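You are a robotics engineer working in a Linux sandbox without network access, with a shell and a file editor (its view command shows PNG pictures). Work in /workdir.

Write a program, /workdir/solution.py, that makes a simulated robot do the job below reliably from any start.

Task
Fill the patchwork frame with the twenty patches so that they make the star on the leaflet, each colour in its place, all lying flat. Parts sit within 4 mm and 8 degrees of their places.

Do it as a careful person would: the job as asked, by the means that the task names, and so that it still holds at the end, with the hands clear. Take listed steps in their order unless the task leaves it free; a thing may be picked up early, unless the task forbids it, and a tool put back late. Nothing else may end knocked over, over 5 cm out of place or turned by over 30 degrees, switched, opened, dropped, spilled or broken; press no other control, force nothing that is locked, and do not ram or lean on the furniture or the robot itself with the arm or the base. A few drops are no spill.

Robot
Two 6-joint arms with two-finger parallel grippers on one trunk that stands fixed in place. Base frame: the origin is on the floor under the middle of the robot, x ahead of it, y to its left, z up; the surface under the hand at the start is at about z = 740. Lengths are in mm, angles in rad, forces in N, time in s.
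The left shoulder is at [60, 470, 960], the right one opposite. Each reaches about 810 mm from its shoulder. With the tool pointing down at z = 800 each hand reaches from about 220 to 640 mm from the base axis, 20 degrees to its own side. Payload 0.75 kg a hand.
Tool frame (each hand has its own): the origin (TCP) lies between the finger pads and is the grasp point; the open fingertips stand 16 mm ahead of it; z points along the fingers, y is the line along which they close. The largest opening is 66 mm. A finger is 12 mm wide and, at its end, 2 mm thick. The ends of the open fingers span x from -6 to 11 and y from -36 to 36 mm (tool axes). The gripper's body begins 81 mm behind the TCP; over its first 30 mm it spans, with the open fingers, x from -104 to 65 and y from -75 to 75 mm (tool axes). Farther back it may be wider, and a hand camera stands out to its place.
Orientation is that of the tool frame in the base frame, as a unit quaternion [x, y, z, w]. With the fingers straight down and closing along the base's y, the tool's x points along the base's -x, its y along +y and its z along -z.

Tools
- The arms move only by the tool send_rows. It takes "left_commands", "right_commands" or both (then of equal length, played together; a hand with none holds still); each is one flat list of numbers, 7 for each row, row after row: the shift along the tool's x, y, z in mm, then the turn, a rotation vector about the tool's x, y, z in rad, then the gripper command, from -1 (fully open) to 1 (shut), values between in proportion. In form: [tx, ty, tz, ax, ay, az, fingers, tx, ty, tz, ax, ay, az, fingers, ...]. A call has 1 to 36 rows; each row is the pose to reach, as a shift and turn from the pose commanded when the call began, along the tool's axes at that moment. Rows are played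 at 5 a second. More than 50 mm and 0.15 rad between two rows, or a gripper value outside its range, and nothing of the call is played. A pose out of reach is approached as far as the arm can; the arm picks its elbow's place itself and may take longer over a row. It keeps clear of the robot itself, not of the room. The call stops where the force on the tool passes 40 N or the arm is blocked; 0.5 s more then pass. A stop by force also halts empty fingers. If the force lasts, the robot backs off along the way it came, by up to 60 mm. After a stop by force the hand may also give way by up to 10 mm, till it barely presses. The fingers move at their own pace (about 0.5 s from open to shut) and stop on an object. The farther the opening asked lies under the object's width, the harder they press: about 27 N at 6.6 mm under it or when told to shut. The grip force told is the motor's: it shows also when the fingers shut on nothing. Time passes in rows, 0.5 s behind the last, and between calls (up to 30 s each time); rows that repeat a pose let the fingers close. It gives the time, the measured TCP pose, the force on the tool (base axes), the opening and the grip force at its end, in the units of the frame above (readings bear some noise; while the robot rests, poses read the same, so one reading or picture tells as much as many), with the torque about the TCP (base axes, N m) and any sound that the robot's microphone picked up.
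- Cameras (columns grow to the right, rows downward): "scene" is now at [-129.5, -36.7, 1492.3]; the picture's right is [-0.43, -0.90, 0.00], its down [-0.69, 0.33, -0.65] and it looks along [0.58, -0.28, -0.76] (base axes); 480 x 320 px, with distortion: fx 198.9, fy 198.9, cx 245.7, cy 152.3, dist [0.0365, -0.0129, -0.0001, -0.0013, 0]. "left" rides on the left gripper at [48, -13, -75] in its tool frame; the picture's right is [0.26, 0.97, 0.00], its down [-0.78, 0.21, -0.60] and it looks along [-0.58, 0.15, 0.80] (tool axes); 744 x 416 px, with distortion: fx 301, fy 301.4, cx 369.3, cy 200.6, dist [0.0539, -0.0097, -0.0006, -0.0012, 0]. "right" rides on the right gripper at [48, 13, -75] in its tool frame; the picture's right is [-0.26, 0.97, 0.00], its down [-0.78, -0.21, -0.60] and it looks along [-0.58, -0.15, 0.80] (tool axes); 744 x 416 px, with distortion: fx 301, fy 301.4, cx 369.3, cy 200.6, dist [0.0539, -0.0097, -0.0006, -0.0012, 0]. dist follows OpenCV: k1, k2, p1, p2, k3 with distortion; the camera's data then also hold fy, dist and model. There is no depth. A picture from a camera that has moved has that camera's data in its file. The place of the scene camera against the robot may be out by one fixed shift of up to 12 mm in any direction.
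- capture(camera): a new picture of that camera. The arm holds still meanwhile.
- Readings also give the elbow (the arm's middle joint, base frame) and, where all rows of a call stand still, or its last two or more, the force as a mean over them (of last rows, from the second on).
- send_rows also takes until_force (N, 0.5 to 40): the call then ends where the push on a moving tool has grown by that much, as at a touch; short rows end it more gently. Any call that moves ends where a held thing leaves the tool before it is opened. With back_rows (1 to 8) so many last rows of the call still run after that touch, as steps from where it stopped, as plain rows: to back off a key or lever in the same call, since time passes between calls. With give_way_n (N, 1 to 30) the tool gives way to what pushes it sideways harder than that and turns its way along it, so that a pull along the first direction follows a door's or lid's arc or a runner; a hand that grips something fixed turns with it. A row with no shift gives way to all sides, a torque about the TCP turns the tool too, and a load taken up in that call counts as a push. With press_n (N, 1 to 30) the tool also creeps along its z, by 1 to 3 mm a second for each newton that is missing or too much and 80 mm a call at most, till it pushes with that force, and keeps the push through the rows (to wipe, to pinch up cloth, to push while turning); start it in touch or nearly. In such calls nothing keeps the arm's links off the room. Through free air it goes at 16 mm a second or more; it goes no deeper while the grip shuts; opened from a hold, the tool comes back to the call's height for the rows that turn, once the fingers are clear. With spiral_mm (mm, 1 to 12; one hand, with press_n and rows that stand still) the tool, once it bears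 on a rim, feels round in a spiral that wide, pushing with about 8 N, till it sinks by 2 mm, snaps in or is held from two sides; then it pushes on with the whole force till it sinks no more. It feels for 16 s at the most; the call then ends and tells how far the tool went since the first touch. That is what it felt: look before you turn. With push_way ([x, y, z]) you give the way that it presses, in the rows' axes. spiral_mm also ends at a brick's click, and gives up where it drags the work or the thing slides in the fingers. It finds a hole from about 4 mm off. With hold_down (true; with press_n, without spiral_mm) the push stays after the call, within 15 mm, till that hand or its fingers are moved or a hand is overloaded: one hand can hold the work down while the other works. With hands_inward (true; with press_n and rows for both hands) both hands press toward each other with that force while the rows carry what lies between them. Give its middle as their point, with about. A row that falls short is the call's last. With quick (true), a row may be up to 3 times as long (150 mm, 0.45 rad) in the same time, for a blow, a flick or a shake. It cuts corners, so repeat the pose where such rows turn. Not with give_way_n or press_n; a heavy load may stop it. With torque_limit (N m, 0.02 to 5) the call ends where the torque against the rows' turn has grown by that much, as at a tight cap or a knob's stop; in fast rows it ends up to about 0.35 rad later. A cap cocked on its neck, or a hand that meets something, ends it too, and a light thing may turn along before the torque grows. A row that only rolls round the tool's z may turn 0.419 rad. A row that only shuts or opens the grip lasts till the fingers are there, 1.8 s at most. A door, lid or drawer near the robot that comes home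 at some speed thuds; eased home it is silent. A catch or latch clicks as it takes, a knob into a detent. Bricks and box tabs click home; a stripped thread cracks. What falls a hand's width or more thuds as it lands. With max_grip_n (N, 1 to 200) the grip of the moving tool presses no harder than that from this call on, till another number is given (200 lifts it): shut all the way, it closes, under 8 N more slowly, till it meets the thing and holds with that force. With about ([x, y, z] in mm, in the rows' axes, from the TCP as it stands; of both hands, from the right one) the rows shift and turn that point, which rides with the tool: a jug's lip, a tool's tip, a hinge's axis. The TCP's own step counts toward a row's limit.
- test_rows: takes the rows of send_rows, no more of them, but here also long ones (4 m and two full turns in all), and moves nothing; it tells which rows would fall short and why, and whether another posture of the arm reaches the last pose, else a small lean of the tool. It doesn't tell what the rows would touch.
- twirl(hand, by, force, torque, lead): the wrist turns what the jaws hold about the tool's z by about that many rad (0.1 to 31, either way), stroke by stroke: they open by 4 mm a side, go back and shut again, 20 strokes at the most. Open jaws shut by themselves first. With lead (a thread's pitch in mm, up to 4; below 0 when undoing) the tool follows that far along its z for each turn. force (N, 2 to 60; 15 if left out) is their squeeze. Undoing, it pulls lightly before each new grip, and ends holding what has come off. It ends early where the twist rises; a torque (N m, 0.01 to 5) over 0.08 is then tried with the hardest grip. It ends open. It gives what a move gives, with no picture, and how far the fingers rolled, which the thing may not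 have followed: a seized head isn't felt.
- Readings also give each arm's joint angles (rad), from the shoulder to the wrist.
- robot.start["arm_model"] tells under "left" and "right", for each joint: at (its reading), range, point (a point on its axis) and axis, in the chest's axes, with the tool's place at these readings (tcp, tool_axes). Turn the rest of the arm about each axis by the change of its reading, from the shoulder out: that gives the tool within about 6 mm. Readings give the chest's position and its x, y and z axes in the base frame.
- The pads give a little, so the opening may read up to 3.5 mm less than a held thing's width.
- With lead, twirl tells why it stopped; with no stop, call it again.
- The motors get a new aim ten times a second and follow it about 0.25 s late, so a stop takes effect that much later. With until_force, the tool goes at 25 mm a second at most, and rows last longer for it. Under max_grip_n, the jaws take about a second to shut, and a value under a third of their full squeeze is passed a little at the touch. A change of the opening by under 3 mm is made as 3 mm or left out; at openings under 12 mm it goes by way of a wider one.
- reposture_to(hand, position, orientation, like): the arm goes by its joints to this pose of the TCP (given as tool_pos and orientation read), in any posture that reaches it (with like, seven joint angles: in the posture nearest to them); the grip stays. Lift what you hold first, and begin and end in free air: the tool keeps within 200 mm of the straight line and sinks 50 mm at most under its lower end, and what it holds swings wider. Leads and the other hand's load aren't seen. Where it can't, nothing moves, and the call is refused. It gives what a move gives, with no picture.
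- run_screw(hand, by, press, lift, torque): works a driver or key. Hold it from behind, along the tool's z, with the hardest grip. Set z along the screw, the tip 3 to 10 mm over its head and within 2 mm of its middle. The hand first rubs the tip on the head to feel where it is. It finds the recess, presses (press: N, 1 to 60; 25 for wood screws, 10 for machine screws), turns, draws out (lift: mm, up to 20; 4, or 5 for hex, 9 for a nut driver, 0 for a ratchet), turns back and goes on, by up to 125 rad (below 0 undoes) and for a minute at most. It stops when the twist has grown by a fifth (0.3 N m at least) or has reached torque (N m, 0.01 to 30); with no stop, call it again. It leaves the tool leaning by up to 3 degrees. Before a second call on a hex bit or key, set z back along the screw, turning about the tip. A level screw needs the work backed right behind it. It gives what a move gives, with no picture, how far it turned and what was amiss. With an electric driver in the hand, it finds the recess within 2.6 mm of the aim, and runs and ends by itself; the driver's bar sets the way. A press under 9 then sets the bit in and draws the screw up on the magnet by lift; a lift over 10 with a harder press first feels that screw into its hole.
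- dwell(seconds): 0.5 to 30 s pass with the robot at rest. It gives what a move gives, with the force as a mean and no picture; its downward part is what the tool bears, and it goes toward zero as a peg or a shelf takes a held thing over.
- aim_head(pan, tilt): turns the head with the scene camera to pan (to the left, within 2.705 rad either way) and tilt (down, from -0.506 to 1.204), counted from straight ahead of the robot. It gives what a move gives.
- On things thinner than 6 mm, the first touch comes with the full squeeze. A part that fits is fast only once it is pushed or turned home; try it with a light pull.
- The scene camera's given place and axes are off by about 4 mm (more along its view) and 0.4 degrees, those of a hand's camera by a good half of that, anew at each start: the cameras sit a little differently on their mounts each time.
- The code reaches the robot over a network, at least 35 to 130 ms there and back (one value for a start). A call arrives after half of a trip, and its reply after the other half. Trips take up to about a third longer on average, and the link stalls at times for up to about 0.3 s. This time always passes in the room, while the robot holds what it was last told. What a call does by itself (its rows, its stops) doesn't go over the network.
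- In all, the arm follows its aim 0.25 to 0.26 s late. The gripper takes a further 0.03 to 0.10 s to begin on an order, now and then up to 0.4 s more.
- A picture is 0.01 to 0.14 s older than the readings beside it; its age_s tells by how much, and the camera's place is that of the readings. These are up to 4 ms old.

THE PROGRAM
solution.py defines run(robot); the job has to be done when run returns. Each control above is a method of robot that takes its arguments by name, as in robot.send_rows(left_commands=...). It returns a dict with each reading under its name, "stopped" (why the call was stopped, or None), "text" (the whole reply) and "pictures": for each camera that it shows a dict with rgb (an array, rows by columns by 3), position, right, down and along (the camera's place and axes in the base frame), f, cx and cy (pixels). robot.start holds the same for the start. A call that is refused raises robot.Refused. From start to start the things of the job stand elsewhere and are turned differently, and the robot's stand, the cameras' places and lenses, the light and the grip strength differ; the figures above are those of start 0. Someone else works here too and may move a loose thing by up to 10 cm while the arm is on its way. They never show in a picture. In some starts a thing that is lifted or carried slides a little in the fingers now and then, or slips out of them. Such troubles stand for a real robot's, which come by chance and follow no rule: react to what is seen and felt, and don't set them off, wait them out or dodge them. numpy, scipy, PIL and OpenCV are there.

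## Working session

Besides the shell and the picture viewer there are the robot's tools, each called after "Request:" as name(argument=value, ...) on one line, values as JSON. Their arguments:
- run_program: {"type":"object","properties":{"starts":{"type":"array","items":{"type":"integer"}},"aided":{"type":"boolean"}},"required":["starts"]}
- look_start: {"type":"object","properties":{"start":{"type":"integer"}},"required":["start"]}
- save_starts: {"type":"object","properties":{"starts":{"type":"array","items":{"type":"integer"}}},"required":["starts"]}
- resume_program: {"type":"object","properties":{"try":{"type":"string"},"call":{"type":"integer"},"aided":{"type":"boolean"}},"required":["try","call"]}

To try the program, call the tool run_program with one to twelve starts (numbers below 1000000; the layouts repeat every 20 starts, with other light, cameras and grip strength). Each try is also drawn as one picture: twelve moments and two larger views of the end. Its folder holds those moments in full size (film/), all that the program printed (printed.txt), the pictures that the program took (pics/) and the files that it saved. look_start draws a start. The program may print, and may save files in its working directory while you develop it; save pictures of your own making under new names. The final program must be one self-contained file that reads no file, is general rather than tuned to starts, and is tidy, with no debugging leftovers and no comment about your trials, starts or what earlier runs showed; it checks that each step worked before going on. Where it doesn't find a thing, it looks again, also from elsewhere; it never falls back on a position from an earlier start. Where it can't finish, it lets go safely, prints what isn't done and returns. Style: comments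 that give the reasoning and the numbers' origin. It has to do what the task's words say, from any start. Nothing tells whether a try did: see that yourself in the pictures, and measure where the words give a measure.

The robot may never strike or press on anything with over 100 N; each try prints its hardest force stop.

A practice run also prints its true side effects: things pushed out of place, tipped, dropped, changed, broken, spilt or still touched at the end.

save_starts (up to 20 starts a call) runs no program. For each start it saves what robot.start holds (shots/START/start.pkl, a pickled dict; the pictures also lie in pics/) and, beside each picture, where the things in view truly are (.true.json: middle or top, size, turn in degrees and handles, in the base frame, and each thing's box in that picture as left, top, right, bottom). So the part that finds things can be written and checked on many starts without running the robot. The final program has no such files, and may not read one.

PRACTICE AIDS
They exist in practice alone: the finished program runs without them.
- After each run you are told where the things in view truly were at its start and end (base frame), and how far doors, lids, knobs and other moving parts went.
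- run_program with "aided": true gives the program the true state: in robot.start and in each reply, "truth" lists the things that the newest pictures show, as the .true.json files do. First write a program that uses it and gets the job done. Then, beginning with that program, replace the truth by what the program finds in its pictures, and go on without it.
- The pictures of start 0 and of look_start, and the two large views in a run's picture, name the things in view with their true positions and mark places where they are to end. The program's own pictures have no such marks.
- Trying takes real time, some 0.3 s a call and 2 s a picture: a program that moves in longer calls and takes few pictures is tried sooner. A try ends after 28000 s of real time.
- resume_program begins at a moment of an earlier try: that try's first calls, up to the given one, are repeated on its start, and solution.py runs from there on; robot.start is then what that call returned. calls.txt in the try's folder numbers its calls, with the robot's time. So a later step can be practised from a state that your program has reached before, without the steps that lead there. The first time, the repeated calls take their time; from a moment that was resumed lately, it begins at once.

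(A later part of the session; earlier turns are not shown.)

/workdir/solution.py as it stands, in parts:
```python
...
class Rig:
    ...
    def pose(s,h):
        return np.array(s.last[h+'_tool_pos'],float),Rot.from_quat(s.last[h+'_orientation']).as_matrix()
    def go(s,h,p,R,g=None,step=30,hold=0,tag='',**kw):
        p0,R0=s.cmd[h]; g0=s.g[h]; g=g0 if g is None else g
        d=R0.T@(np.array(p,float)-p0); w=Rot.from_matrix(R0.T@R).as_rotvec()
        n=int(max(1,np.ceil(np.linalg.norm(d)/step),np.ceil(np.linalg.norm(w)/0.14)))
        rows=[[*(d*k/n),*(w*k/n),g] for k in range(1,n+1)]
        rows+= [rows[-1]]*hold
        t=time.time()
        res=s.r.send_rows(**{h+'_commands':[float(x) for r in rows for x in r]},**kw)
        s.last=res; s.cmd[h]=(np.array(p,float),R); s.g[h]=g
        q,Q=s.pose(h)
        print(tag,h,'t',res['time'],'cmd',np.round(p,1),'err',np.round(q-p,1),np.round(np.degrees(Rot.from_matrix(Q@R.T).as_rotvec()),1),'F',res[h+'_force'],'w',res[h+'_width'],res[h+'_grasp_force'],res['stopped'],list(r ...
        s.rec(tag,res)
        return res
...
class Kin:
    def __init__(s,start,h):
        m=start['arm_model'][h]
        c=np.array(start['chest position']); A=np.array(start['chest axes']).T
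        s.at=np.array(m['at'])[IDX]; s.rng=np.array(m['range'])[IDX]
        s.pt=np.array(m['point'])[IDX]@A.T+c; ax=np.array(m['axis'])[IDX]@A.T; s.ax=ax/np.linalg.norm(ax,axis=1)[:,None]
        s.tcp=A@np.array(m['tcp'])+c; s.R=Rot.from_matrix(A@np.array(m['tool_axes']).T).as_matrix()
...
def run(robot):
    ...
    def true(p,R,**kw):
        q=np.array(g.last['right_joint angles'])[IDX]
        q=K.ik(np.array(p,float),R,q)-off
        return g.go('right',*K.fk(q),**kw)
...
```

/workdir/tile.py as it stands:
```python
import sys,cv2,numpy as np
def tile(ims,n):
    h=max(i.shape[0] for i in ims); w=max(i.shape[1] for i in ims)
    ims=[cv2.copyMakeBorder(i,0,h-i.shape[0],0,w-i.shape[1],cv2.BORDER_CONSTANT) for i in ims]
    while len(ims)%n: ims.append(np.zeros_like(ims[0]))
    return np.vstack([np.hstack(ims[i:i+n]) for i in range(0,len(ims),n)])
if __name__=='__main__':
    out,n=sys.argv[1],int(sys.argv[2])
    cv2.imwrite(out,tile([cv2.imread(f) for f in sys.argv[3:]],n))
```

```bash
cd /workdir; mkdir -p src; cat > src/a_arm.py <<'E'
import itertools

import cv2
import numpy as np
from scipy.ndimage import gaussian_filter1d
from scipy.optimize import least_squares
from scipy.spatial.transform import Rotation


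# ----------------------------------------------------------------------------
# Geometry
# ----------------------------------------------------------------------------

def turn_about(axis, angle):
    """Rotation matrices about x, y or z (axis 0, 1, 2) for any array of angles."""
    angle = np.asarray(angle, float)
    i, j = (axis + 1) % 3, (axis + 2) % 3
    m = np.zeros(angle.shape + (3, 3))
    m[..., axis, axis] = 1
    m[..., i, i] = m[..., j, j] = np.cos(angle)
    m[..., j, i] = np.sin(angle)
    m[..., i, j] = -np.sin(angle)
    return m


def rz(angle):
    return turn_about(2, angle)


def ry(angle):
    return turn_about(1, angle)


def exp_rot(vector):
    return Rotation.from_rotvec(vector).as_matrix()


def log_rot(matrix):
    return Rotation.from_matrix(matrix).as_rotvec()


def apply(matrix, vector):
    return np.einsum("...ij,...j->...i", matrix, np.asarray(vector, float))


def wrap(angle, period=2 * np.pi):
    return (angle + period / 2) % period - period / 2


def pose(rotation=np.eye(3), position=(0, 0, 0)):
    m = np.eye(4)
    m[:3, :3] = rotation
    m[:3, 3] = position
    return m


def inverse(m):
    return pose(m[:3, :3].T, -m[:3, :3].T @ m[:3, 3])


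def carry(m, points):
    return np.asarray(points, float) @ m[:3, :3].T + m[:3, 3]


def flat_pose(x, y, z, yaw):
    return pose(rz(yaw), (x, y, z))


def yaw_of(m):
    return np.arctan2(m[1, 0] - m[0, 1], m[0, 0] + m[1, 1])


def tool_axes(yaw, lean):
    """Tool pointing down, closing line level. The camera looks towards `yaw`;
    a positive lean swings the fingers towards the camera's side, which puts the
    camera on top."""
    return rz(yaw) @ ry(np.pi + np.asarray(lean, float))


def yaw_and_lean(axes):
    yaw = np.arctan2(-axes[0, 1], axes[1, 1])
    along = rz(-yaw) @ axes[:, 2]
    return yaw, np.arctan2(-along[0], -along[2])


# ----------------------------------------------------------------------------
# One arm: kinematics and motion
# ----------------------------------------------------------------------------

JOINTS = [0, 1, 3, 4, 5, 6]      # the third of the seven listed joints is fixed
FULL_OPENING = 66.0
# Half width of each joint's friction band (rad), from slow steps to and fro.
FRICTION = np.array([4.5, 11.5, 8.0, 3.0, 4.0, 6.0]) * 1e-3
# Hand cameras in the tool frame, as the robot reports them (position, rotation vector).
MOUNT = {"right": ([47.6, 12.7, -74.8], [-0.447, -0.583, 1.760]),
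         "left": ([47.7, -12.4, -74.6], [-0.5445, -0.419, 1.265])}


class Stopped(Exception):
    """A move ended early, on a force or an obstacle."""


class Arm:
    """Joint angles here are in a common sign convention for both arms. `q` is
    what the motors read; the links truly stand at q + offset."""

    def __init__(self, robot, side):
        self.robot, self.side = robot, side
        self._take_model(robot.start)
        self.given_mount = pose(exp_rot(MOUNT[side][1]), MOUNT[side][0])
        self.offset = np.zeros(6)
        self.mount = self.given_mount.copy()
        self._read(robot.start)
        self.opening = FULL_OPENING
        self.band = np.stack([np.zeros(6), FRICTION], axis=1)
        self._resync()

    def _take_model(self, start):
        """Unwind the given model to its zero pose, where the arm stands straight
        up with axes z, y, y, z, y, z, and read the link lengths off it."""
        model = start["arm_model"][self.side]
        points, axes = np.array(model["point"])[JOINTS], np.array(model["axis"])[JOINTS]
        m, straight, self.sign = np.eye(4), [], np.ones(6)
        for i, angle in enumerate(np.array(model["at"])[JOINTS]):
            straight.append(carry(m, points[i]))
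            self.sign[i] = np.sign((m[:3, :3] @ axes[i])[[2, 1, 1, 2, 1, 2][i]])
            r = exp_rot(-angle * axes[i] / np.linalg.norm(axes[i]))
            m = m @ pose(r, points[i] - r @ points[i])
        self.shoulder = straight[1] + start["chest position"]
        self.upper = (straight[2] - straight[1]) * [1, 0, 1]
        self.fore = straight[4][2] - straight[2][2]
        self.hand = carry(m, model["tcp"])[2] - straight[4][2]
        self.limits = np.sort(np.array(model["range"])[JOINTS] * self.sign[:, None], axis=1)

    def forward(self, q):
        q = np.asarray(q, float)
        upper = rz(q[..., 0]) @ ry(q[..., 1])
        fore = upper @ ry(q[..., 2])
        axes = fore @ rz(q[..., 3]) @ ry(q[..., 4]) @ rz(q[..., 5])
        m = np.zeros(q.shape[:-1] + (4, 4))
        m[..., :3, :3] = axes
        m[..., :3, 3] = (self.shoulder + upper @ self.upper + fore[..., 2] * self.fore
                         + axes[..., 2] * self.hand)
        m[..., 3, 3] = 1
        return m

    def solve(self, position, axes):
        """Elbow-up joint angles for any array of tool poses, and whether each is
        usable: 3 to 5 degrees inside the limits, to leave room for friction and
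        small corrections, and with the elbow bent by 20 degrees or more."""
        wrist = position - axes[..., 2] * self.hand - self.shoulder
        out, up = np.hypot(wrist[..., 0], wrist[..., 1]), wrist[..., 2]
        a, b, d = np.linalg.norm(self.upper), self.fore, np.hypot(out, up)
        crank = np.arctan2(self.upper[0], self.upper[2])
        bend = np.arccos(np.clip((d * d - a * a - b * b) / (2 * a * b), -1, 1))
        q1 = np.arctan2(wrist[..., 1], wrist[..., 0])
        q2 = np.arctan2(out, up) - np.arctan2(b * np.sin(bend), a + b * np.cos(bend)) - crank
        q3 = bend + crank
        m = np.swapaxes(rz(q1) @ ry(q2 + q3), -1, -2) @ axes
        q = np.stack([q1, q2, q3, np.arctan2(m[..., 1, 2], m[..., 0, 2]),
                      np.arccos(np.clip(m[..., 2, 2], -1, 1)),
                      np.arctan2(m[..., 2, 1], -m[..., 2, 0])], axis=-1) - self.offset
        return q, bend

    def within_reach(self, position, axes, slack=1.0):
        q, bend = self.solve(position, axes)
        margin = slack * np.array([0.05, 0.05, 0.05, 0.05, 0.05, 0.1])
        inside = (q > self.limits[:, 0] + margin) & (q < self.limits[:, 1] - margin)
        return (inside.all(axis=-1) & (bend > 0.25 + 0.13 * slack)
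                & (q[..., 4] > 0.2) & (np.abs(q[..., 3]) < 1.4))

    def jacobian(self, q, point=(0, 0, 0)):
        """Shift of a point of the tool and turn of the tool, per joint."""
        h = 1e-5
        m = self.forward(np.vstack([q, q + h * np.eye(6)]))
        p = m[:, :3, :3] @ np.asarray(point, float) + m[:, :3, 3]
        return np.hstack([p[1:] - p[0], log_rot(m[1:, :3, :3] @ m[0, :3, :3].T)]).T / h

    def match(self, q, tool, turn_sigma):
        """The angles are told to 1 mrad only (0.5 mm at the hand), poses more
        finely: adjust q to a pose that was told."""
        now = self.forward(q)
        weight = 1 / np.array([0.05] * 3 + [turn_sigma] * 3)
        miss = np.r_[tool[:3, 3] - now[:3, 3], log_rot(tool[:3, :3] @ now[:3, :3].T)] * weight
        j = self.jacobian(q) * weight[:, None]
        return q + np.linalg.solve(j.T @ j + np.eye(6) / 2e-3 ** 2, j.T @ miss)

    def _read(self, reply):
        told = pose(Rotation.from_quat(reply[self.side + "_orientation"]).as_matrix(),
                    reply[self.side + "_tool_pos"])
        q = np.array(reply[self.side + "_joint angles"])[JOINTS] * self.sign
        self.q = self.match(q, told, 1e-3)
        self.width = reply[self.side + "_width"]

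    def _resync(self):
        """The robot's commanded pose is not told; after a stop it is about where
        the arm stands."""
        self.commanded = self.q.copy()
        self.band[:, 0] = 0
        self.band_cov = np.array([np.diag([w * w, (0.2 * w) ** 2]) for w in FRICTION])

    @property
    def tool(self):
        return self.forward(self.q + self.offset)

    def _play(self, path, openings=None, **options):
        """Command a list of joint angles, one a row."""
        openings = [self.opening] * len(path) if openings is None else openings
        path, poses = np.array(path), self.forward(path)
        first = 0
        while first < len(path):
            # Rows are relative to the call's start: keep each call under half a turn.
            origin, rows = inverse(self.forward(self.commanded)), []
            for i in range(first, min(first + 36, len(path))):
                step = origin @ poses[i]
                turn = log_rot(step[:3, :3])
                if rows and np.linalg.norm(turn) > 2.8:
                    break
                rows += [*step[:3, 3], *turn, 1 - 2 * openings[i] / FULL_OPENING]
            first += len(rows) // 7
            reply = self.robot.send_rows(**{self.side + "_commands": [float(v) for v in rows]}, **options)
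            self._read(reply)
            self.commanded, self.opening = path[first - 1], openings[first - 1]
            if reply["stopped"] or any("out of reach" in key for key in reply):
                self._resync()
                raise Stopped(reply["stopped"] or "out of reach")

    def _learn_friction(self, before, aim, way):
        """A joint that has moved rests at aim + bias - way * half width. A small
        Kalman filter per joint follows both as the posture changes."""
        moved = self.q - before
        travel = min(np.abs(moved[:3]).sum() + 0.2 * np.abs(moved[3:]).sum(), 0.6)
        for j in range(6):
            cov = self.band_cov[j] + np.diag([(0.3e-3 + 5e-3 * travel) ** 2, (1.5e-3 * travel) ** 2])
            if way[j]:
                h = np.array([1.0, -way[j]])
                miss = self.q[j] - aim[j] - h @ self.band[j]
                # A joint that stayed put only tells that its band is wider than the push.
                if moved[j] * way[j] > 0.7e-3 or miss * way[j] < 0:
                    gain = cov @ h / (h @ cov @ h + 1.2e-3 ** 2)
                    self.band[j] += gain * np.clip(miss, -0.02, 0.02)
                    cov = cov - np.outer(gain, h @ cov)
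            self.band_cov[j] = cov
        self.band[:, 1] = np.clip(self.band[:, 1], 0.4 * FRICTION, 2 * FRICTION)

    def drive(self, path, opening=None, learn=True, press=0.0):
        """Follow motor angles. Each joint is led by its friction; at the end the
        command returns to the middle of the band, so that nothing creeps on."""
        before = self.q.copy()
        path = np.vstack([before, path])
        steps = np.diff(path, axis=0)
        way, aims = np.zeros(6), []
        for target, step in zip(path[1:], steps):
            way = np.where(np.abs(step) > 1e-4, np.sign(step), way)
            aims.append(target - self.band[:, 0] + way * self.band[:, 1])
        rest = path[-1] - self.band[:, 0]
        rows = aims + [aims[-1]] * 2 + [rest]
        self._play(rows, None if opening is None else [opening] * len(rows))
        if learn:
            # Only joints that did not just turn back have surely reached the band's edge.
            steady = np.abs(path[-1] - path[max(0, len(path) - 5)]) >= 0.8 * np.abs(steps[-4:]).sum(axis=0)
            self._learn_friction(before, aims[-1], way * steady)

    def _cylinder(self, tool):
        """Radius and bearing from the shoulder, height, spin of the hand against
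        that bearing, and lean. Paths straight in these never wind the last joint
        past its end."""
        out = tool[:3, 3] - self.shoulder
        bearing = np.arctan2(out[1], out[0])
        yaw, lean = yaw_and_lean(tool[:3, :3])
        roll = self.solve(tool[:3, 3], tool[:3, :3])[0][5] + self.offset[5]
        return np.array([np.hypot(out[0], out[1]), bearing, tool[2, 3],
                         -roll + wrap(yaw - bearing + roll), lean])

    def _from_cylinder(self, c):
        position = np.stack([self.shoulder[0] + c[:, 0] * np.cos(c[:, 1]),
                             self.shoulder[1] + c[:, 0] * np.sin(c[:, 1]), c[:, 2]], axis=1)
        return position, tool_axes(c[:, 1] + c[:, 3], c[:, 4])

    def route(self, stops, start=None, stride=36.0):
        """Motor angles along a path through tool poses, at most `stride` mm and
        0.11 rad a row, slower at the end."""
        start = self.tool if start is None else start
        path = []
        for a, b in zip([start] + stops[:-1], stops):
            ca, cb = self._cylinder(a), self._cylinder(b)
            c = ca + np.linspace(0, 1, 200)[:, None] * (cb - ca)
            for _ in range(60):
                position, axes = self._from_cylinder(c)
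                short = self.solve(position, axes)
                short = (short[1] < 0.27) | (short[0][:, 1] > self.limits[1, 1] - 0.02)
                if not short.any():
                    break
                c[short, 0] -= 3
            # The little that yaw and lean do not describe is blended in along the way.
            rest = [log_rot(m[:3, :3] @ r.T) for m, r in ((a, axes[0]), (b, axes[-1]))]
            axes = exp_rot(rest[0] + np.linspace(0, 1, 200)[:, None] * (rest[1] - rest[0])) @ axes
            turns = np.linalg.norm(log_rot(axes[1:] @ np.swapaxes(axes[:-1], 1, 2)), axis=1)
            length = np.r_[0, np.cumsum(np.maximum(
                np.linalg.norm(np.diff(position, axis=0), axis=1) / stride, turns / 0.11))]
            marks = np.linspace(0, length[-1], int(length[-1]) + 2)[1:]
            if b is stops[-1] and length[-1] > 0.3:
                marks = np.insert(marks, -1, marks[-1] - 0.25 * marks[0])
            picks = np.minimum(np.searchsorted(length, marks - 1e-9), 199)
            path += list(self.solve(position[picks], axes[picks])[0])
        return np.clip(path, self.limits[:, 0] + 0.025, self.limits[:, 1] - 0.025)

    def travel(self, *stops, opening=None, stride=36.0):
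        self.drive(self.route(list(stops), stride=stride), opening)

    def nudge(self, target, point, hold_height=False, stride=4.0, learn=True):
        """Bring a point of the tool to its place at `target` with few joints. The
        shoulder's pitch gives the height and the wrist the rest: the wrist's
        friction band is 1 mm at the fingertips against 3 mm for the big joints,
        and 1 mm sideways costs only a quarter degree of lean."""
        now = self.tool
        miss = np.r_[carry(target, point) - carry(now, point), log_rot(target[:3, :3] @ now[:3, :3].T)]
        j = self.jacobian(self.q + self.offset, point)
        rows, joints = ([0, 1, 5], [3, 4, 5]) if hold_height else ([0, 1, 2, 5], [1, 3, 4, 5])
        step = np.zeros(6)
        step[joints] = np.linalg.solve(j[np.ix_(rows, joints)], miss[rows])
        if np.linalg.norm((miss - j @ step)[3:5]) > 0.017:
            step = np.linalg.solve(j, miss)
        step[np.abs(step) < [4e-4, 4e-4, 4e-4, 5e-4, 5e-4, 3e-3]] = 0
        count = int(max(np.linalg.norm(miss[:3]) / stride, np.abs(step).max() / 0.06)) + 1
        path = self.q + np.linspace(0, 1, count + 1)[1:, None] * step
        self.drive(np.clip(path, self.limits[:, 0] + 0.015, self.limits[:, 1] - 0.015), learn=learn)

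    def settle(self, target, point, across=0.4, height=0.8, tries=5):
        """Nudge until the readings put the point within the tolerances."""
        for _ in range(tries + 1):
            now = self.tool
            miss = carry(target, point) - carry(now, point)
            twist = abs(log_rot(target[:3, :3] @ now[:3, :3].T)[2])
            if np.hypot(*miss[:2]) < across and abs(miss[2]) < height and twist < 0.02 * across:
                return True
            if _ < tries:
                self.nudge(target, point, hold_height=abs(miss[2]) < height)
        return False

    def fingers(self, opening, rows=3, **options):
        self._play([self.commanded] * rows, [opening] * rows, **options)
E
cat > src/dev.py <<'E'


import pickle, time
class Spy:
    """development only: records every call"""
    def __init__(s,robot): s._r=robot; s.start=robot.start; s.Refused=robot.Refused; s.log=[('start',{},robot.start)]; s.tag=''
    def __getattr__(s,n):
        f=getattr(s._r,n)
        def g(**kw):
            r=f(**kw); s.log.append((n+':'+s.tag,kw,r)); return r
        return g
    def save(s): pickle.dump(s.log,open('log.pkl','wb'))
E
cat > e5.py <<'E'
def run(robot):
    robot=Spy(robot)
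    np.set_printoptions(precision=2,suppress=True,linewidth=200)
    try: go(robot)
    finally: robot.save()
def go(robot):
    L=Arm(robot,'left'); A=Arm(robot,'right'); A.offset=np.array([17,12,-9,-50,29,19])/1e3
    print(L.sign,L.upper,L.fore,L.hand,L.shoulder,A.sign)
    L.travel(pose(tool_axes(0,0),[300,330,950]))
    TIP=np.array([0,0,12.])
    def T(p,yaw,lean): R=tool_axes(yaw,lean); return pose(R,np.array(p,float)-R@TIP)
    def cap(t): robot.tag=t; robot.capture(camera='right'); robot.tag=''
    def exact(t):
        n=len(robot.log); e0=carry(t,TIP)-carry(A.tool,TIP)
        ok=A.settle(t,TIP); print('exact',ok,len(robot.log)-n,e0,carry(t,TIP)-carry(A.tool,TIP),np.degrees(log_rot(t[:3,:3]@A.tool[:3,:3].T)))
    for k,yaw in enumerate((0,1.2,-0.6)):
        A.travel(T([407,-151,820]+rz(yaw)@[-20,0,0],yaw,.3)); cap('frame')
    for name,(x,y) in dict(sq=(442,-319),lg=(508,-337),sm=(366,-321),pk=(370,-469)).items():
        for yaw in (-1.6,-.5,.6,1.7,2.8):
            for lean in (0,-.3):
                t=T(np.array([x,y,785])+rz(yaw)@[5+lean*60,0,0],yaw,lean)
                if not A.within_reach(t[:3,3],t[:3,:3]): continue
                A.travel(t); print('trav',carry(t,TIP)-carry(A.tool,TIP)); cap(name)
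    for name,(x,y),yaw,lean in (('sq',(442,-319),.3,0),('lg',(508,-337),1.,0),('sm',(366,-321),-2.4,.45)):
        A.travel(T([x,y,810],yaw,lean),T([x,y,772],yaw,lean),opening=28)
        exact(T([x,y,772],yaw,lean)); cap('pre'+name)
        exact(T([x,y,759],yaw,lean)); cap('at'+name)
        A.fingers(0); cap('shut'+name); print(A.width)
        A.travel(T([x,y,800],yaw,lean)); cap('up'+name)
        fx,fy={'sq':(367,-191),'lg':(427,-131),'sm':(377,-121)}[name]
        A.travel(T([fx,fy,800],yaw,lean),T([fx,fy,775],yaw,lean))
        exact(T([fx,fy,775],yaw,lean)); cap('over'+name)
        exact(T([fx,fy,764.5],yaw,lean)); cap('down'+name)
        for d in ((1,0),(0,2),(-2,0),(-1,-1)): exact(T([fx+d[0],fy+d[1],764.5],yaw,lean))
        A.nudge(T([fx,fy,760],yaw,lean),TIP,learn=False); print('touch',carry(A.tool,TIP)); cap('touch'+name)
        A.fingers(18); cap('open'+name)
        A.travel(T([fx,fy,810],yaw,lean)); cap('gone'+name)
    print(A.band*1e3)
E
cat src/a_arm.py src/dev.py e5.py > solution.py
cat > /tmp/t.py <<'E'
import pickle,sys,types
sys.path.insert(0,'/workdir')
from solution import *
r=types.SimpleNamespace(start=pickle.load(open('/workdir/shots/2/start.pkl','rb')))
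for s in('left','right'):
    A=Arm(r,s); print(A.tool[:3,3],r.start[s+'_tool_pos'],A.q,A.solve(A.tool[:3,3],A.tool[:3,:3]),yaw_and_lean(A.tool[:3,:3]),A._cylinder(A.tool))
print(len(A.route([pose(tool_axes(2.8,.3),[500,-300,800]),pose(tool_axes(-2,0),[400,-300,800])])), yaw_and_lean(tool_axes(2,.3)),tool_axes(0,.3)[:,2])
E
python3 /tmp/t.py
```

```text
[ 355.49549904  220.50529126 1047.69732312] [355.5, 220.5, 1047.7] [-7.00505464e-01  1.05653911e-01  1.48001155e+00 -1.38760724e-03
  1.57549924e+00 -6.98401540e-01] (array([-7.00505464e-01,  1.05653911e-01,  1.48001155e+00, -1.38760724e-03,
        1.57549924e+00, -6.98401540e-01]), np.float64(1.2842107356564738)) (np.float64(-0.0021883693318646325), np.float64(0.01588360263911457)) [ 3.86877523e+02 -7.01221871e-01  1.04769732e+03  6.99033501e-01
  1.58836026e-02]
[ 325.39024174 -136.60921805 1052.99209625] [325.4, -136.6, 1053.0] [8.97578186e-01 2.47217270e-01 1.26842170e+00 1.22109566e-03
 1.64883294e+00 8.91729219e-01] (array([8.97578186e-01, 2.47217270e-01, 1.26842170e+00, 1.22109566e-03,
       1.64883294e+00, 8.91729219e-01]), np.float64(1.0726630734327296)) (np.float64(0.006060743413693588), np.float64(0.015322235904390228)) [ 4.26107749e+02  8.98148875e-01  1.05299210e+03 -8.92088132e-01
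  1.53222359e-02]
71 (np.float64(2.0), np.float64(0.2999999999999997)) [-0.29552021  0.         -0.95533649]
```

Request:
run_program(starts=[2], aided=true)

```text
start 2: the program ran to its end; ended at 333 s after 222 calls; force stops 0; side effects: none; picture: runs/007_start2/film.png
truly, at the start (base frame, mm): patchwork frame middle [407.0, -151.0, 748.0], turned -90.0 degrees; square patch middle [442.0, -319.0, 755.0], turned -178.0 degrees; large triangle patch middle [508.0, -453.0, 755.0], turned -91.0 degrees; small triangle patch middle [296.0, -397.0, 755.0], turned -83.0 degrees; small triangle patch middle [295.0, 208.0, 755.0], turned 179.0 degrees; square patch middle [280.0, -294.0, 755.0], turned -92.0 degrees; square patch middle [444.0, 194.0, 755.0], turned 84.0 degrees; large triangle patch middle [508.0, -337.0, 755.0], turned -96.0 degrees; small triangle patch middle [287.0, 137.0, 755.0], turned 84.0 degrees; small triangle patch middle [370.0, -469.0, 755.0], turned -3.0 degrees; square patch middle [354.0, 51.0, 755.0], turned 168.0 degrees; square patch middle [371.0, 202.0, 755.0], turned -94.0 degrees; large triangle patch middle [510.0, 36.0, 755.0], turned 69.0 degrees; small triangle patch middle [366.0, -321.0, 755.0], turned -174.0 degrees; small triangle patch middle [435.0, -431.0, 755.0], turned 136.0 degrees; square patch middle [294.0, -471.0, 755.0], turned -87.0 degrees
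truly, at the end (base frame, mm): patchwork frame middle [407.0, -151.0, 748.0], turned -90.0 degrees; square patch middle [367.0, -192.0, 759.0], turned -177.0 degrees; large triangle patch middle [508.0, -453.0, 755.0], turned -91.0 degrees; small triangle patch middle [296.0, -397.0, 755.0], turned -83.0 degrees; small triangle patch middle [295.0, 208.0, 755.0], turned 179.0 degrees; square patch middle [280.0, -294.0, 755.0], turned -93.0 degrees; square patch middle [444.0, 194.0, 755.0], turned 84.0 degrees; large triangle patch middle [428.0, -132.0, 759.0], turned -95.0 degrees; small triangle patch middle [287.0, 137.0, 755.0], turned 84.0 degrees; small triangle patch middle [370.0, -469.0, 755.0], turned -3.0 degrees; square patch middle [354.0, 51.0, 755.0], turned 168.0 degrees; square patch middle [371.0, 202.0, 755.0], turned -94.0 degrees; large triangle patch middle [510.0, 36.0, 755.0], turned 69.0 degrees; small triangle patch middle [381.0, -122.0, 759.0], turned -175.0 degrees; small triangle patch middle [435.0, -431.0, 755.0], turned 136.0 degrees; square patch middle [294.0, -471.0, 755.0], turned -87.0 degrees
76]
trav [1.22 0.74 2.27]
trav [-0.57 -0.54  1.03]
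trav [ 0.83  1.05 -1.35]
trav [-2.3  -1.68 -2.57]
trav [ 0.27  1.5  -0.56]
trav [ 1.39 -2.05  0.46]
trav [-3.73 -1.48 -2.24]
trav [1.74 1.36 1.14]
trav [ 1.65 -0.92  0.56]
trav [-0.91  0.71  0.32]
trav [2.83 0.38 0.75]
trav [-0.98 -0.41  0.21]
trav [0.34 0.34 0.86]
trav [ 2.82 -2.96  1.3 ]
trav [-2.   -0.59 -0.72]
trav [ 1.93 -1.04  1.49]
trav [-0.93 -2.75 -0.59]
trav [1.89 1.   1.74]
trav [ 1.43 -4.27 -0.55]
trav [-1.94  2.11  0.17]
trav [3.86 1.24 1.47]
trav [-3.91 -0.21  0.02]
trav [ 0.72  1.56 -0.52]
exact False 5 [-1.41  0.64 -2.42] [0.59 0.48 0.56] [ 0.28 -0.11 -0.05]
exact True 3 [  0.59   0.48 -12.44] [0.01 0.07 0.34] [ 0.18 -0.2   0.05]
11.2
exact True 3 [-0.65  1.24 -1.92] [0.02 0.26 0.24] [-0.04 -0.04  0.11]
exact True 5 [  0.02   0.26 -10.26] [-0.36  0.07 -0.3 ] [-0.09 -0.15  0.17]
exact True 1 [ 0.64  0.07 -0.3 ] [ 0.02 -0.19 -0.29] [-0.2   0.    0.17]
exact True 4 [-0.98  1.81 -0.29] [ 0.24  0.24 -0.51] [-0.66 -0.4  -0.17]
exact True 1 [-1.76 -1.76 -0.51] [-0.26  0.24 -0.49] [-0.16 -0.86 -0.26]
exact True 1 [ 0.74 -0.76 -0.49] [ 0.16 -0.02 -0.43] [ 0.05 -0.72 -0.14]
touch [ 366.43 -191.29  762.99]
exact True 2 [ 1.64  1.39 -0.  ] [ 0.18 -0.15 -0.23] [-0.59 -0.25 -0.05]
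exact False 5 [  0.18  -0.15 -13.23] [ 0.43 -0.07  0.21] [ 0.08 -0.34  0.06]
10.9
exact False 5 [ 0.92 -0.95 -1.5 ] [-1.59 -0.5   0.54] [ 0.65  0.65 -0.04]
exact True 4 [-1.59 -0.5  -9.96] [ 0.34 -0.19  0.04] [0.92 0.03 0.17]
exact True 2 [ 1.34 -0.19  0.04] [ 0.23 -0.12 -0.06] [-0.15 -0.6   0.  ]
exact False 5 [-0.77  1.88 -0.06] [0.83 0.87 0.02] [-0.12 -0.32  0.13]
exact True 3 [-1.17 -1.13  0.02] [-0.25 -0.31 -0.33] [ 0.2  -0.63 -0.27]
exact True 1 [ 0.75 -1.31 -0.33] [-0.38  0.03 -0.69] [ 0.51 -0.36 -0.08]
touch [ 427.27 -131.37  763.06]
exact True 2 [ 2.13 -1.29 -0.36] [ 0.39 -0.08  0.06] [0.35 0.13 0.39]
exact False 5 [  0.39  -0.08 -12.94] [-1.03 -2.35 -0.65] [-0.53 -0.   -0.08]
11.2
exact False 5 [1.53 0.42 2.66] [0.38 1.18 1.09] [ 0.27  0.28 -0.08]
exact False 5 [ 0.38  1.18 -9.41] [0.44 1.02 1.45] [0.14 0.14 0.11]
exact True 2 [1.44 1.02 1.45] [-0.1  -0.3   0.12] [-0.19  0.66 -0.03]
exact True 2 [-1.1   1.7   0.12] [ 0.12 -0.34 -0.06] [-0.85  0.3  -0.  ]
exact False 5 [-1.88 -2.34 -0.06] [-0.23  0.85  0.44] [-0.11 -0.39  0.23]
exact False 5 [ 0.77 -0.15  0.44] [0.11 0.63 0.5 ] [ 0.16 -0.18  0.13]
touch [ 377.74 -119.06  763.57]
[[ 1.52  3.12]
 [-2.5  11.78]
 [ 4.78 10.41]
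 [10.91  2.05]
 [-0.13  2.44]
 [-7.14  3.59]]
```

```bash
cd /workdir; R=$(ls -d runs/*_start2 | tail -1); echo $R; F=($(ls $R/pics/*right.png | tail -27)); python3 tile.py v/a.png 2 ${F[1]} ${F[3]} ${F[6]} ${F[7]} ${F[12]} ${F[15]} ${F[19]} ${F[24]}; grep trav $R/printed.txt | tr -d '\n' | sed 's/trav//g'; echo; grep -v trav $R/printed.txt | head -22
```

```text
runs/007_start2
 [-0.3  -2.57 -1.65] [-1.82  0.44  0.85] [-0.68 -2.04  0.93] [ 0.3  -0.18 -0.65] [ 1.28 -0.11  1.56] [-1.18 -1.59  0.17] [-2.8   1.12 -1.16] [4.39 0.55 1.48] [ 0.54  1.35 -0.82] [ 0.29 -0.16  1.21] [0.69 1.24 0.62] [ 0.35 -0.05 -0.08] [1.72 0.15 0.76] [-0.52 -1.97 -0.6 ] [-0.95  1.19  0.5 ] [-0.58 -0.8   0.54] [ 0.22  0.28 -0.76] [1.22 0.74 2.27] [-0.57 -0.54  1.03] [ 0.83  1.05 -1.35] [-2.3  -1.68 -2.57] [ 0.27  1.5  -0.56] [ 1.39 -2.05  0.46] [-3.73 -1.48 -2.24] [1.74 1.36 1.14] [ 1.65 -0.92  0.56] [-0.91  0.71  0.32] [2.83 0.38 0.75] [-0.98 -0.41  0.21] [0.34 0.34 0.86] [ 2.82 -2.96  1.3 ] [-2.   -0.59 -0.72] [ 1.93 -1.04  1.49] [-0.93 -2.75 -0.59] [1.89 1.   1.74] [ 1.43 -4.27 -0.55] [-1.94  2.11  0.17] [3.86 1.24 1.47] [-3.91 -0.21  0.02] [ 0.72  1.56 -0.52]
[-1.  1.  1. -1.  1. -1.] [ 59.5   -0.   300.01] 300.0084756869491 199.74285989687928 [ 59.9 470.1 959.8] [1. 1. 1. 1. 1. 1.]
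exact False 5 [-1.41  0.64 -2.42] [0.59 0.48 0.56] [ 0.28 -0.11 -0.05]
exact True 3 [  0.59   0.48 -12.44] [0.01 0.07 0.34] [ 0.18 -0.2   0.05]
11.2
exact True 3 [-0.65  1.24 -1.92] [0.02 0.26 0.24] [-0.04 -0.04  0.11]
exact True 5 [  0.02   0.26 -10.26] [-0.36  0.07 -0.3 ] [-0.09 -0.15  0.17]
exact True 1 [ 0.64  0.07 -0.3 ] [ 0.02 -0.19 -0.29] [-0.2   0.    0.17]
exact True 4 [-0.98  1.81 -0.29] [ 0.24  0.24 -0.51] [-0.66 -0.4  -0.17]
exact True 1 [-1.76 -1.76 -0.51] [-0.26  0.24 -0.49] [-0.16 -0.86 -0.26]
exact True 1 [ 0.74 -0.76 -0.49] [ 0.16 -0.02 -0.43] [ 0.05 -0.72 -0.14]
touch [ 366.43 -191.29  762.99]
exact True 2 [ 1.64  1.39 -0.  ] [ 0.18 -0.15 -0.23] [-0.59 -0.25 -0.05]
exact False 5 [  0.18  -0.15 -13.23] [ 0.43 -0.07  0.21] [ 0.08 -0.34  0.06]
10.9
exact False 5 [ 0.92 -0.95 -1.5 ] [-1.59 -0.5   0.54] [ 0.65  0.65 -0.04]
exact True 4 [-1.59 -0.5  -9.96] [ 0.34 -0.19  0.04] [0.92 0.03 0.17]
exact True 2 [ 1.34 -0.19  0.04] [ 0.23 -0.12 -0.06] [-0.15 -0.6   0.  ]
exact False 5 [-0.77  1.88 -0.06] [0.83 0.87 0.02] [-0.12 -0.32  0.13]
exact True 3 [-1.17 -1.13  0.02] [-0.25 -0.31 -0.33] [ 0.2  -0.63 -0.27]
exact True 1 [ 0.75 -1.31 -0.33] [-0.38  0.03 -0.69] [ 0.51 -0.36 -0.08]
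touch [ 427.27 -131.37  763.06]
exact True 2 [ 2.13 -1.29 -0.36] [ 0.39 -0.08  0.06] [0.35 0.13 0.39]
```

View /workdir/v/a.png

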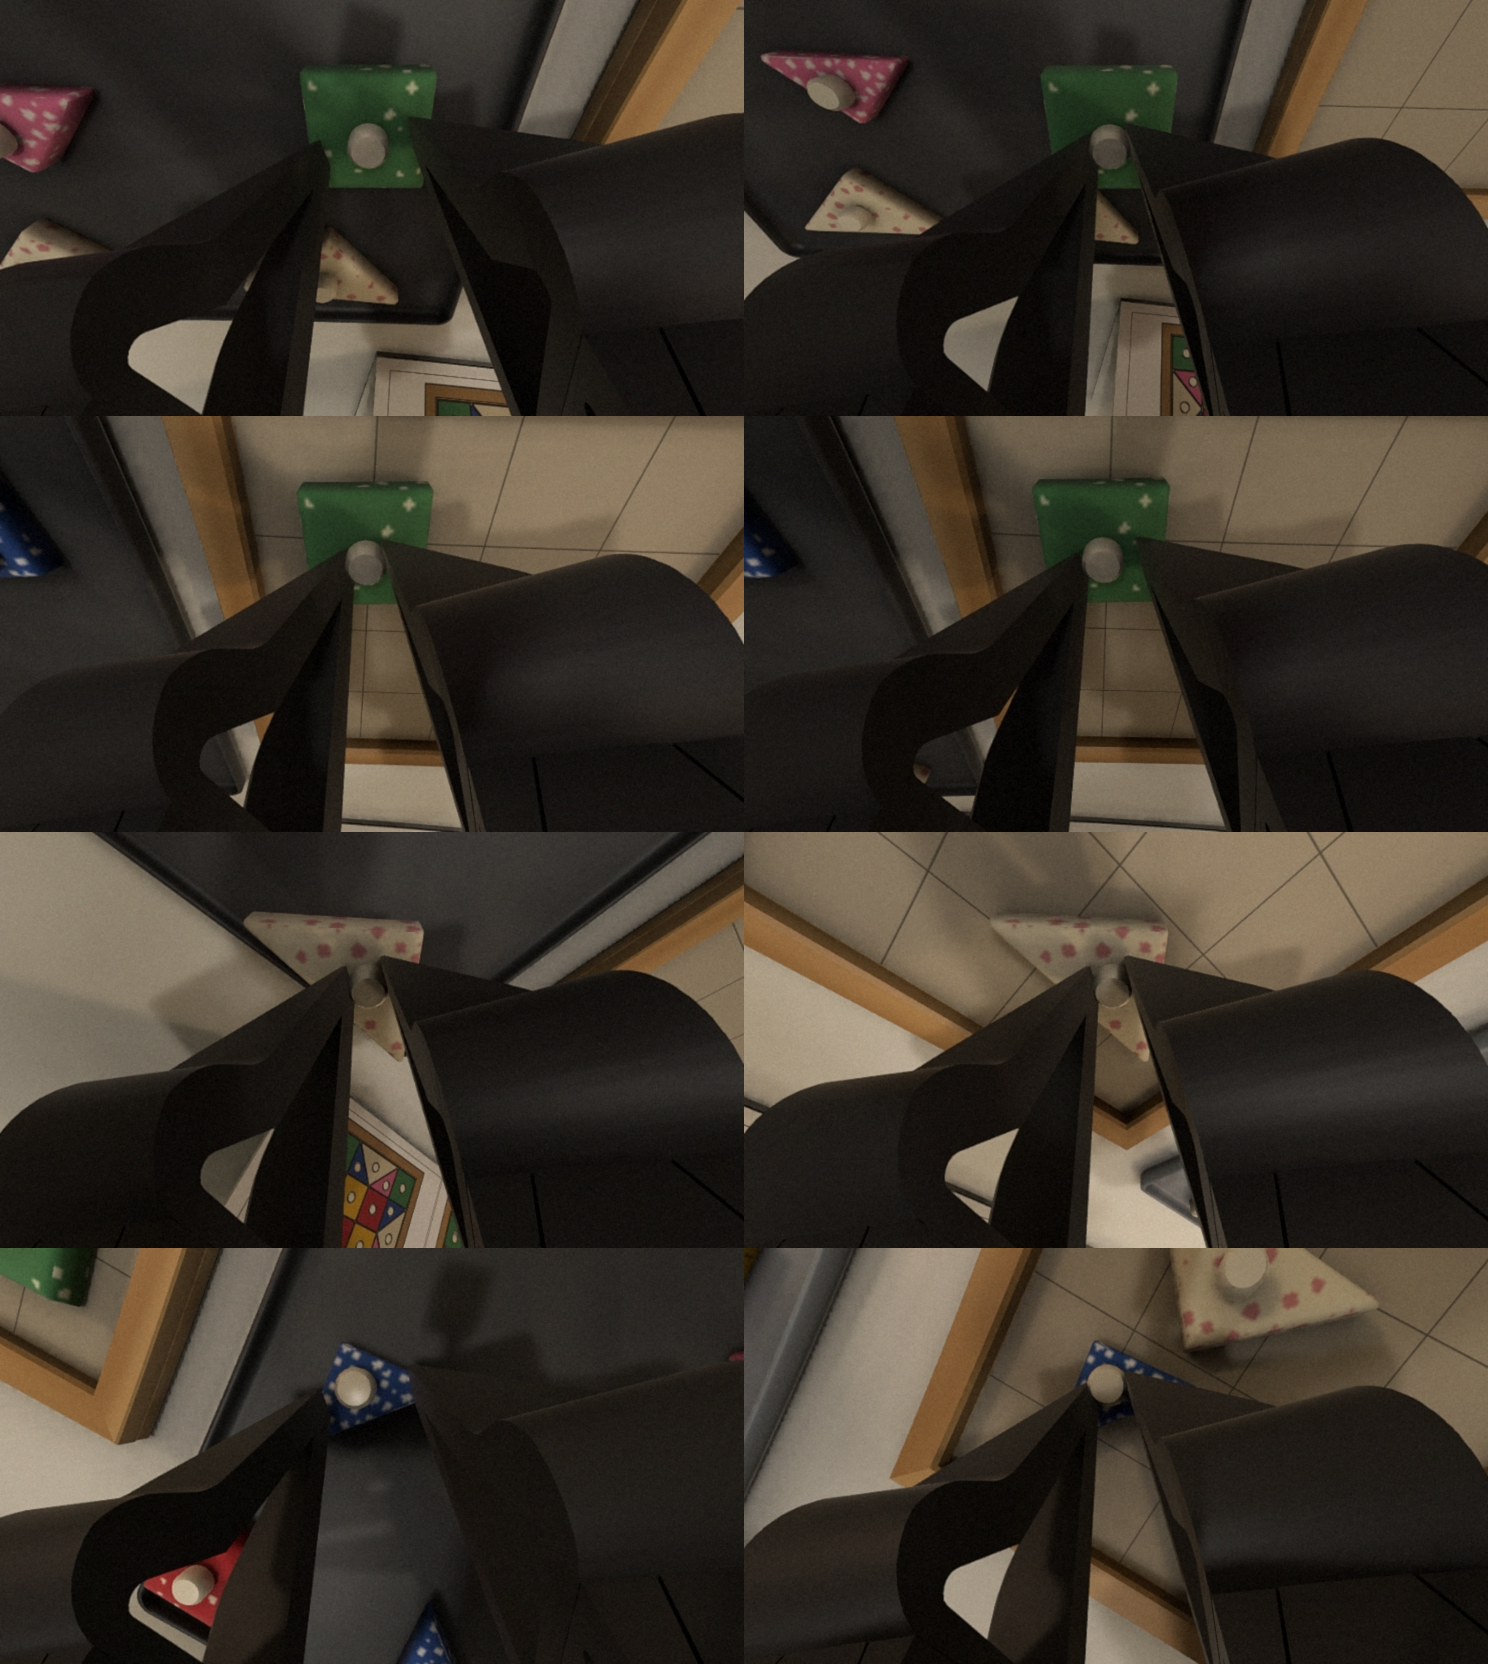

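```bash
cd /workdir
cat > an4.py <<'E'
import pickle,sys,types
exec(open('src/a_arm.py').read())
np.set_printoptions(precision=0,suppress=True,linewidth=200)
log=pickle.load(open(sys.argv[1]+'/log.pkl','rb'))
A=Arm(types.SimpleNamespace(start=log[0][2]),'right')
C=A.forward(A.q); n=0
for tag,kw,r in log[1:]:
    if 'right_commands' not in kw: continue
    rows=np.array(kw['right_commands']).reshape(-1,7)
    Ms=[C@pose(exp_rot(x[3:6]),x[:3]) for x in rows]; qs=np.array([A.solve(M[:3,3],M[:3,:3])[0] for M in Ms])
    q0=A.q.copy(); c0=A.solve(C[:3,3],C[:3,:3])[0]; C=Ms[-1]; A._read(r)
    if len(rows)<=5 and np.abs(qs[-2]-c0).max()>1e-5:
        n+=1
        if n<=14 or 60<n<75: print('c0-q0',(c0-q0)*1e3,'aim-q0',(qs[-2]-q0)*1e3,'dq',(A.q-q0)*1e3,'rest-q0',(qs[-1]-q0)*1e3)
E
python3 an4.py runs/007_start2 | sed 's/\. */ /g; s/  */ /g'
```

```text
c0-q0 [ -3 -0 -3 -12 2 5 ] aim-q0 [-3 13 -1 -5 0 -3 ] dq [ -0 8 0 12 1 -15 ] rest-q0 [-3 4 -1 -8 0 -0 ]
c0-q0 [ -3 -4 -2 -20 -1 15 ] aim-q0 [ -3 -13 -1 -23 -3 18 ] dq [-0 1 -1 -1 -4 2 ] rest-q0 [ -3 -5 -1 -21 -1 16 ]
c0-q0 [ -3 -5 -0 -20 3 14 ] aim-q0 [ -3 -15 -1 -22 8 13 ] dq [ 0 -1 1 -3 -1 0 ] rest-q0 [ -3 -6 -1 -20 6 13 ]
c0-q0 [ -3 -5 -2 -17 7 12 ] aim-q0 [ -3 -4 -1 -15 11 13 ] dq [ 0 0 -1 -0 8 0 ] rest-q0 [ -3 -4 -1 -16 7 13 ]
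c0-q0 [ -3 -5 -1 -16 -1 13 ] aim-q0 [ -3 -4 -1 -14 -4 13 ] dq [ 0 -0 0 -0 -1 0 ] rest-q0 [ -3 -4 -1 -16 -2 13 ]
c0-q0 [ -2 -2 -0 -19 -3 15 ] aim-q0 [ -3 9 -1 -21 -7 13 ] dq [ 0 3 0 -5 -8 5 ] rest-q0 [ -3 -1 -1 -19 -3 13 ]
c0-q0 [ -3 -4 -2 -14 4 7 ] aim-q0 [ -3 -4 -1 -12 7 5 ] dq [-0 0 -1 4 4 -5 ] rest-q0 [ -3 -4 -1 -14 3 8 ]
c0-q0 [-3 -1 1 -7 -5 5 ] aim-q0 [ -3 14 1 2 -13 -4 ] dq [ -1 8 1 6 -13 -5 ] rest-q0 [ -3 3 1 0 -10 -2 ]
c0-q0 [-2 -5 1 -6 3 3 ] aim-q0 [ -3 -17 1 -1 9 -4 ] dq [-1 -3 -0 4 11 -3 ] rest-q0 [-3 -7 1 -3 6 -0 ]
c0-q0 [-2 -4 2 -7 -5 3 ] aim-q0 [-3 -3 1 -3 -9 -2 ] dq [ 0 -0 0 -0 -4 0 ] rest-q0 [-3 -3 1 -6 -7 1 ]
c0-q0 [-1 -1 2 -8 -8 8 ] aim-q0 [ -3 12 1 -1 -11 -4 ] dq [ 0 3 0 -0 -7 0 ] rest-q0 [-3 1 1 -3 -9 0 ]
c0-q0 [-3 -2 1 -3 -1 0 ] aim-q0 [-3 -2 1 -1 2 2 ] dq [0 0 0 0 0 0 ] rest-q0 [-3 -2 1 -3 -1 2 ]
c0-q0 [-3 -2 1 -3 -1 2 ] aim-q0 [-3 -2 1 0 3 2 ] dq [-0 0 -0 1 6 -1 ] rest-q0 [-3 -2 1 -2 0 2 ]
c0-q0 [-3 -3 2 -3 -6 3 ] aim-q0 [-3 -2 1 -0 -8 2 ] dq [ 0 -0 1 -0 -4 3 ] rest-q0 [-3 -2 1 -2 -6 2 ]
c0-q0 [ -1 1 1 -30 -2 33 ] aim-q0 [ -2 1 0 -35 1 40 ] dq [ -0 -1 1 -11 6 13 ] rest-q0 [ -2 1 0 -31 -1 34 ]
c0-q0 [ -1 2 -1 -20 -8 21 ] aim-q0 [ -2 1 0 -25 -12 28 ] dq [ 0 1 -1 -27 -9 33 ] rest-q0 [ -2 1 0 -20 -10 21 ]
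c0-q0 [ -2 1 1 7 -1 -12 ] aim-q0 [ -2 15 0 11 2 -18 ] dq [ -1 4 1 11 4 -17 ] rest-q0 [ -2 3 0 7 0 -13 ]
c0-q0 [-1 -1 -1 -5 -4 4 ] aim-q0 [ -2 -13 0 -28 -12 27 ] dq [ 0 -1 0 -28 -15 25 ] rest-q0 [ -2 -1 0 -24 -10 21 ]
c0-q0 [-2 -0 -0 4 5 -4 ] aim-q0 [-2 0 0 5 6 -6 ] dq [ 0 -0 -1 6 6 -6 ] rest-q0 [-2 0 0 1 5 -1 ]
c0-q0 [-2 1 1 -5 -1 5 ] aim-q0 [ -2 0 0 41 -8 -36 ] dq [-0 0 0 9 -4 -0 ] rest-q0 [ -2 0 0 37 -6 -31 ]
c0-q0 [ -1 0 -0 28 -3 -31 ] aim-q0 [ -2 0 0 41 -6 -46 ] dq [ 0 -0 -0 40 -4 -42 ] rest-q0 [ -2 0 0 36 -5 -39 ]
c0-q0 [-2 1 0 -3 -1 3 ] aim-q0 [ -2 0 0 22 16 -24 ] dq [ -1 -0 1 40 10 -43 ] rest-q0 [ -2 0 0 17 14 -17 ]
c0-q0 [ -1 1 -1 -23 4 26 ] aim-q0 [ -2 -15 0 -23 9 28 ] dq [ 0 -2 1 -21 6 26 ] rest-q0 [ -2 -3 0 -19 7 22 ]
c0-q0 [-2 -2 -1 1 2 -5 ] aim-q0 [ -2 -15 0 4 3 -10 ] dq [-0 -4 -1 -7 4 4 ] rest-q0 [-2 -3 0 0 1 -5 ]
c0-q0 [-1 2 1 8 -3 -8 ] aim-q0 [ -2 15 0 21 -4 -23 ] dq [ -0 4 -0 47 -2 -50 ] rest-q0 [ -2 3 0 17 -2 -17 ]
c0-q0 [ -1 -1 0 -31 0 33 ] aim-q0 [ -2 -0 0 -40 -3 43 ] dq [ -0 -1 0 -40 2 45 ] rest-q0 [ -2 -0 0 -36 -1 38 ]
c0-q0 [-1 0 -0 3 -3 -6 ] aim-q0 [ -2 -0 0 -23 -5 17 ] dq [ -0 0 0 -25 -4 19 ] rest-q0 [ -2 -0 0 -20 -2 13 ]
c0-q0 [-1 -0 -0 4 2 -7 ] aim-q0 [ -2 -0 0 8 3 -12 ] dq [ 0 0 -0 4 5 -2 ] rest-q0 [-2 -0 0 6 1 -8 ]
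```

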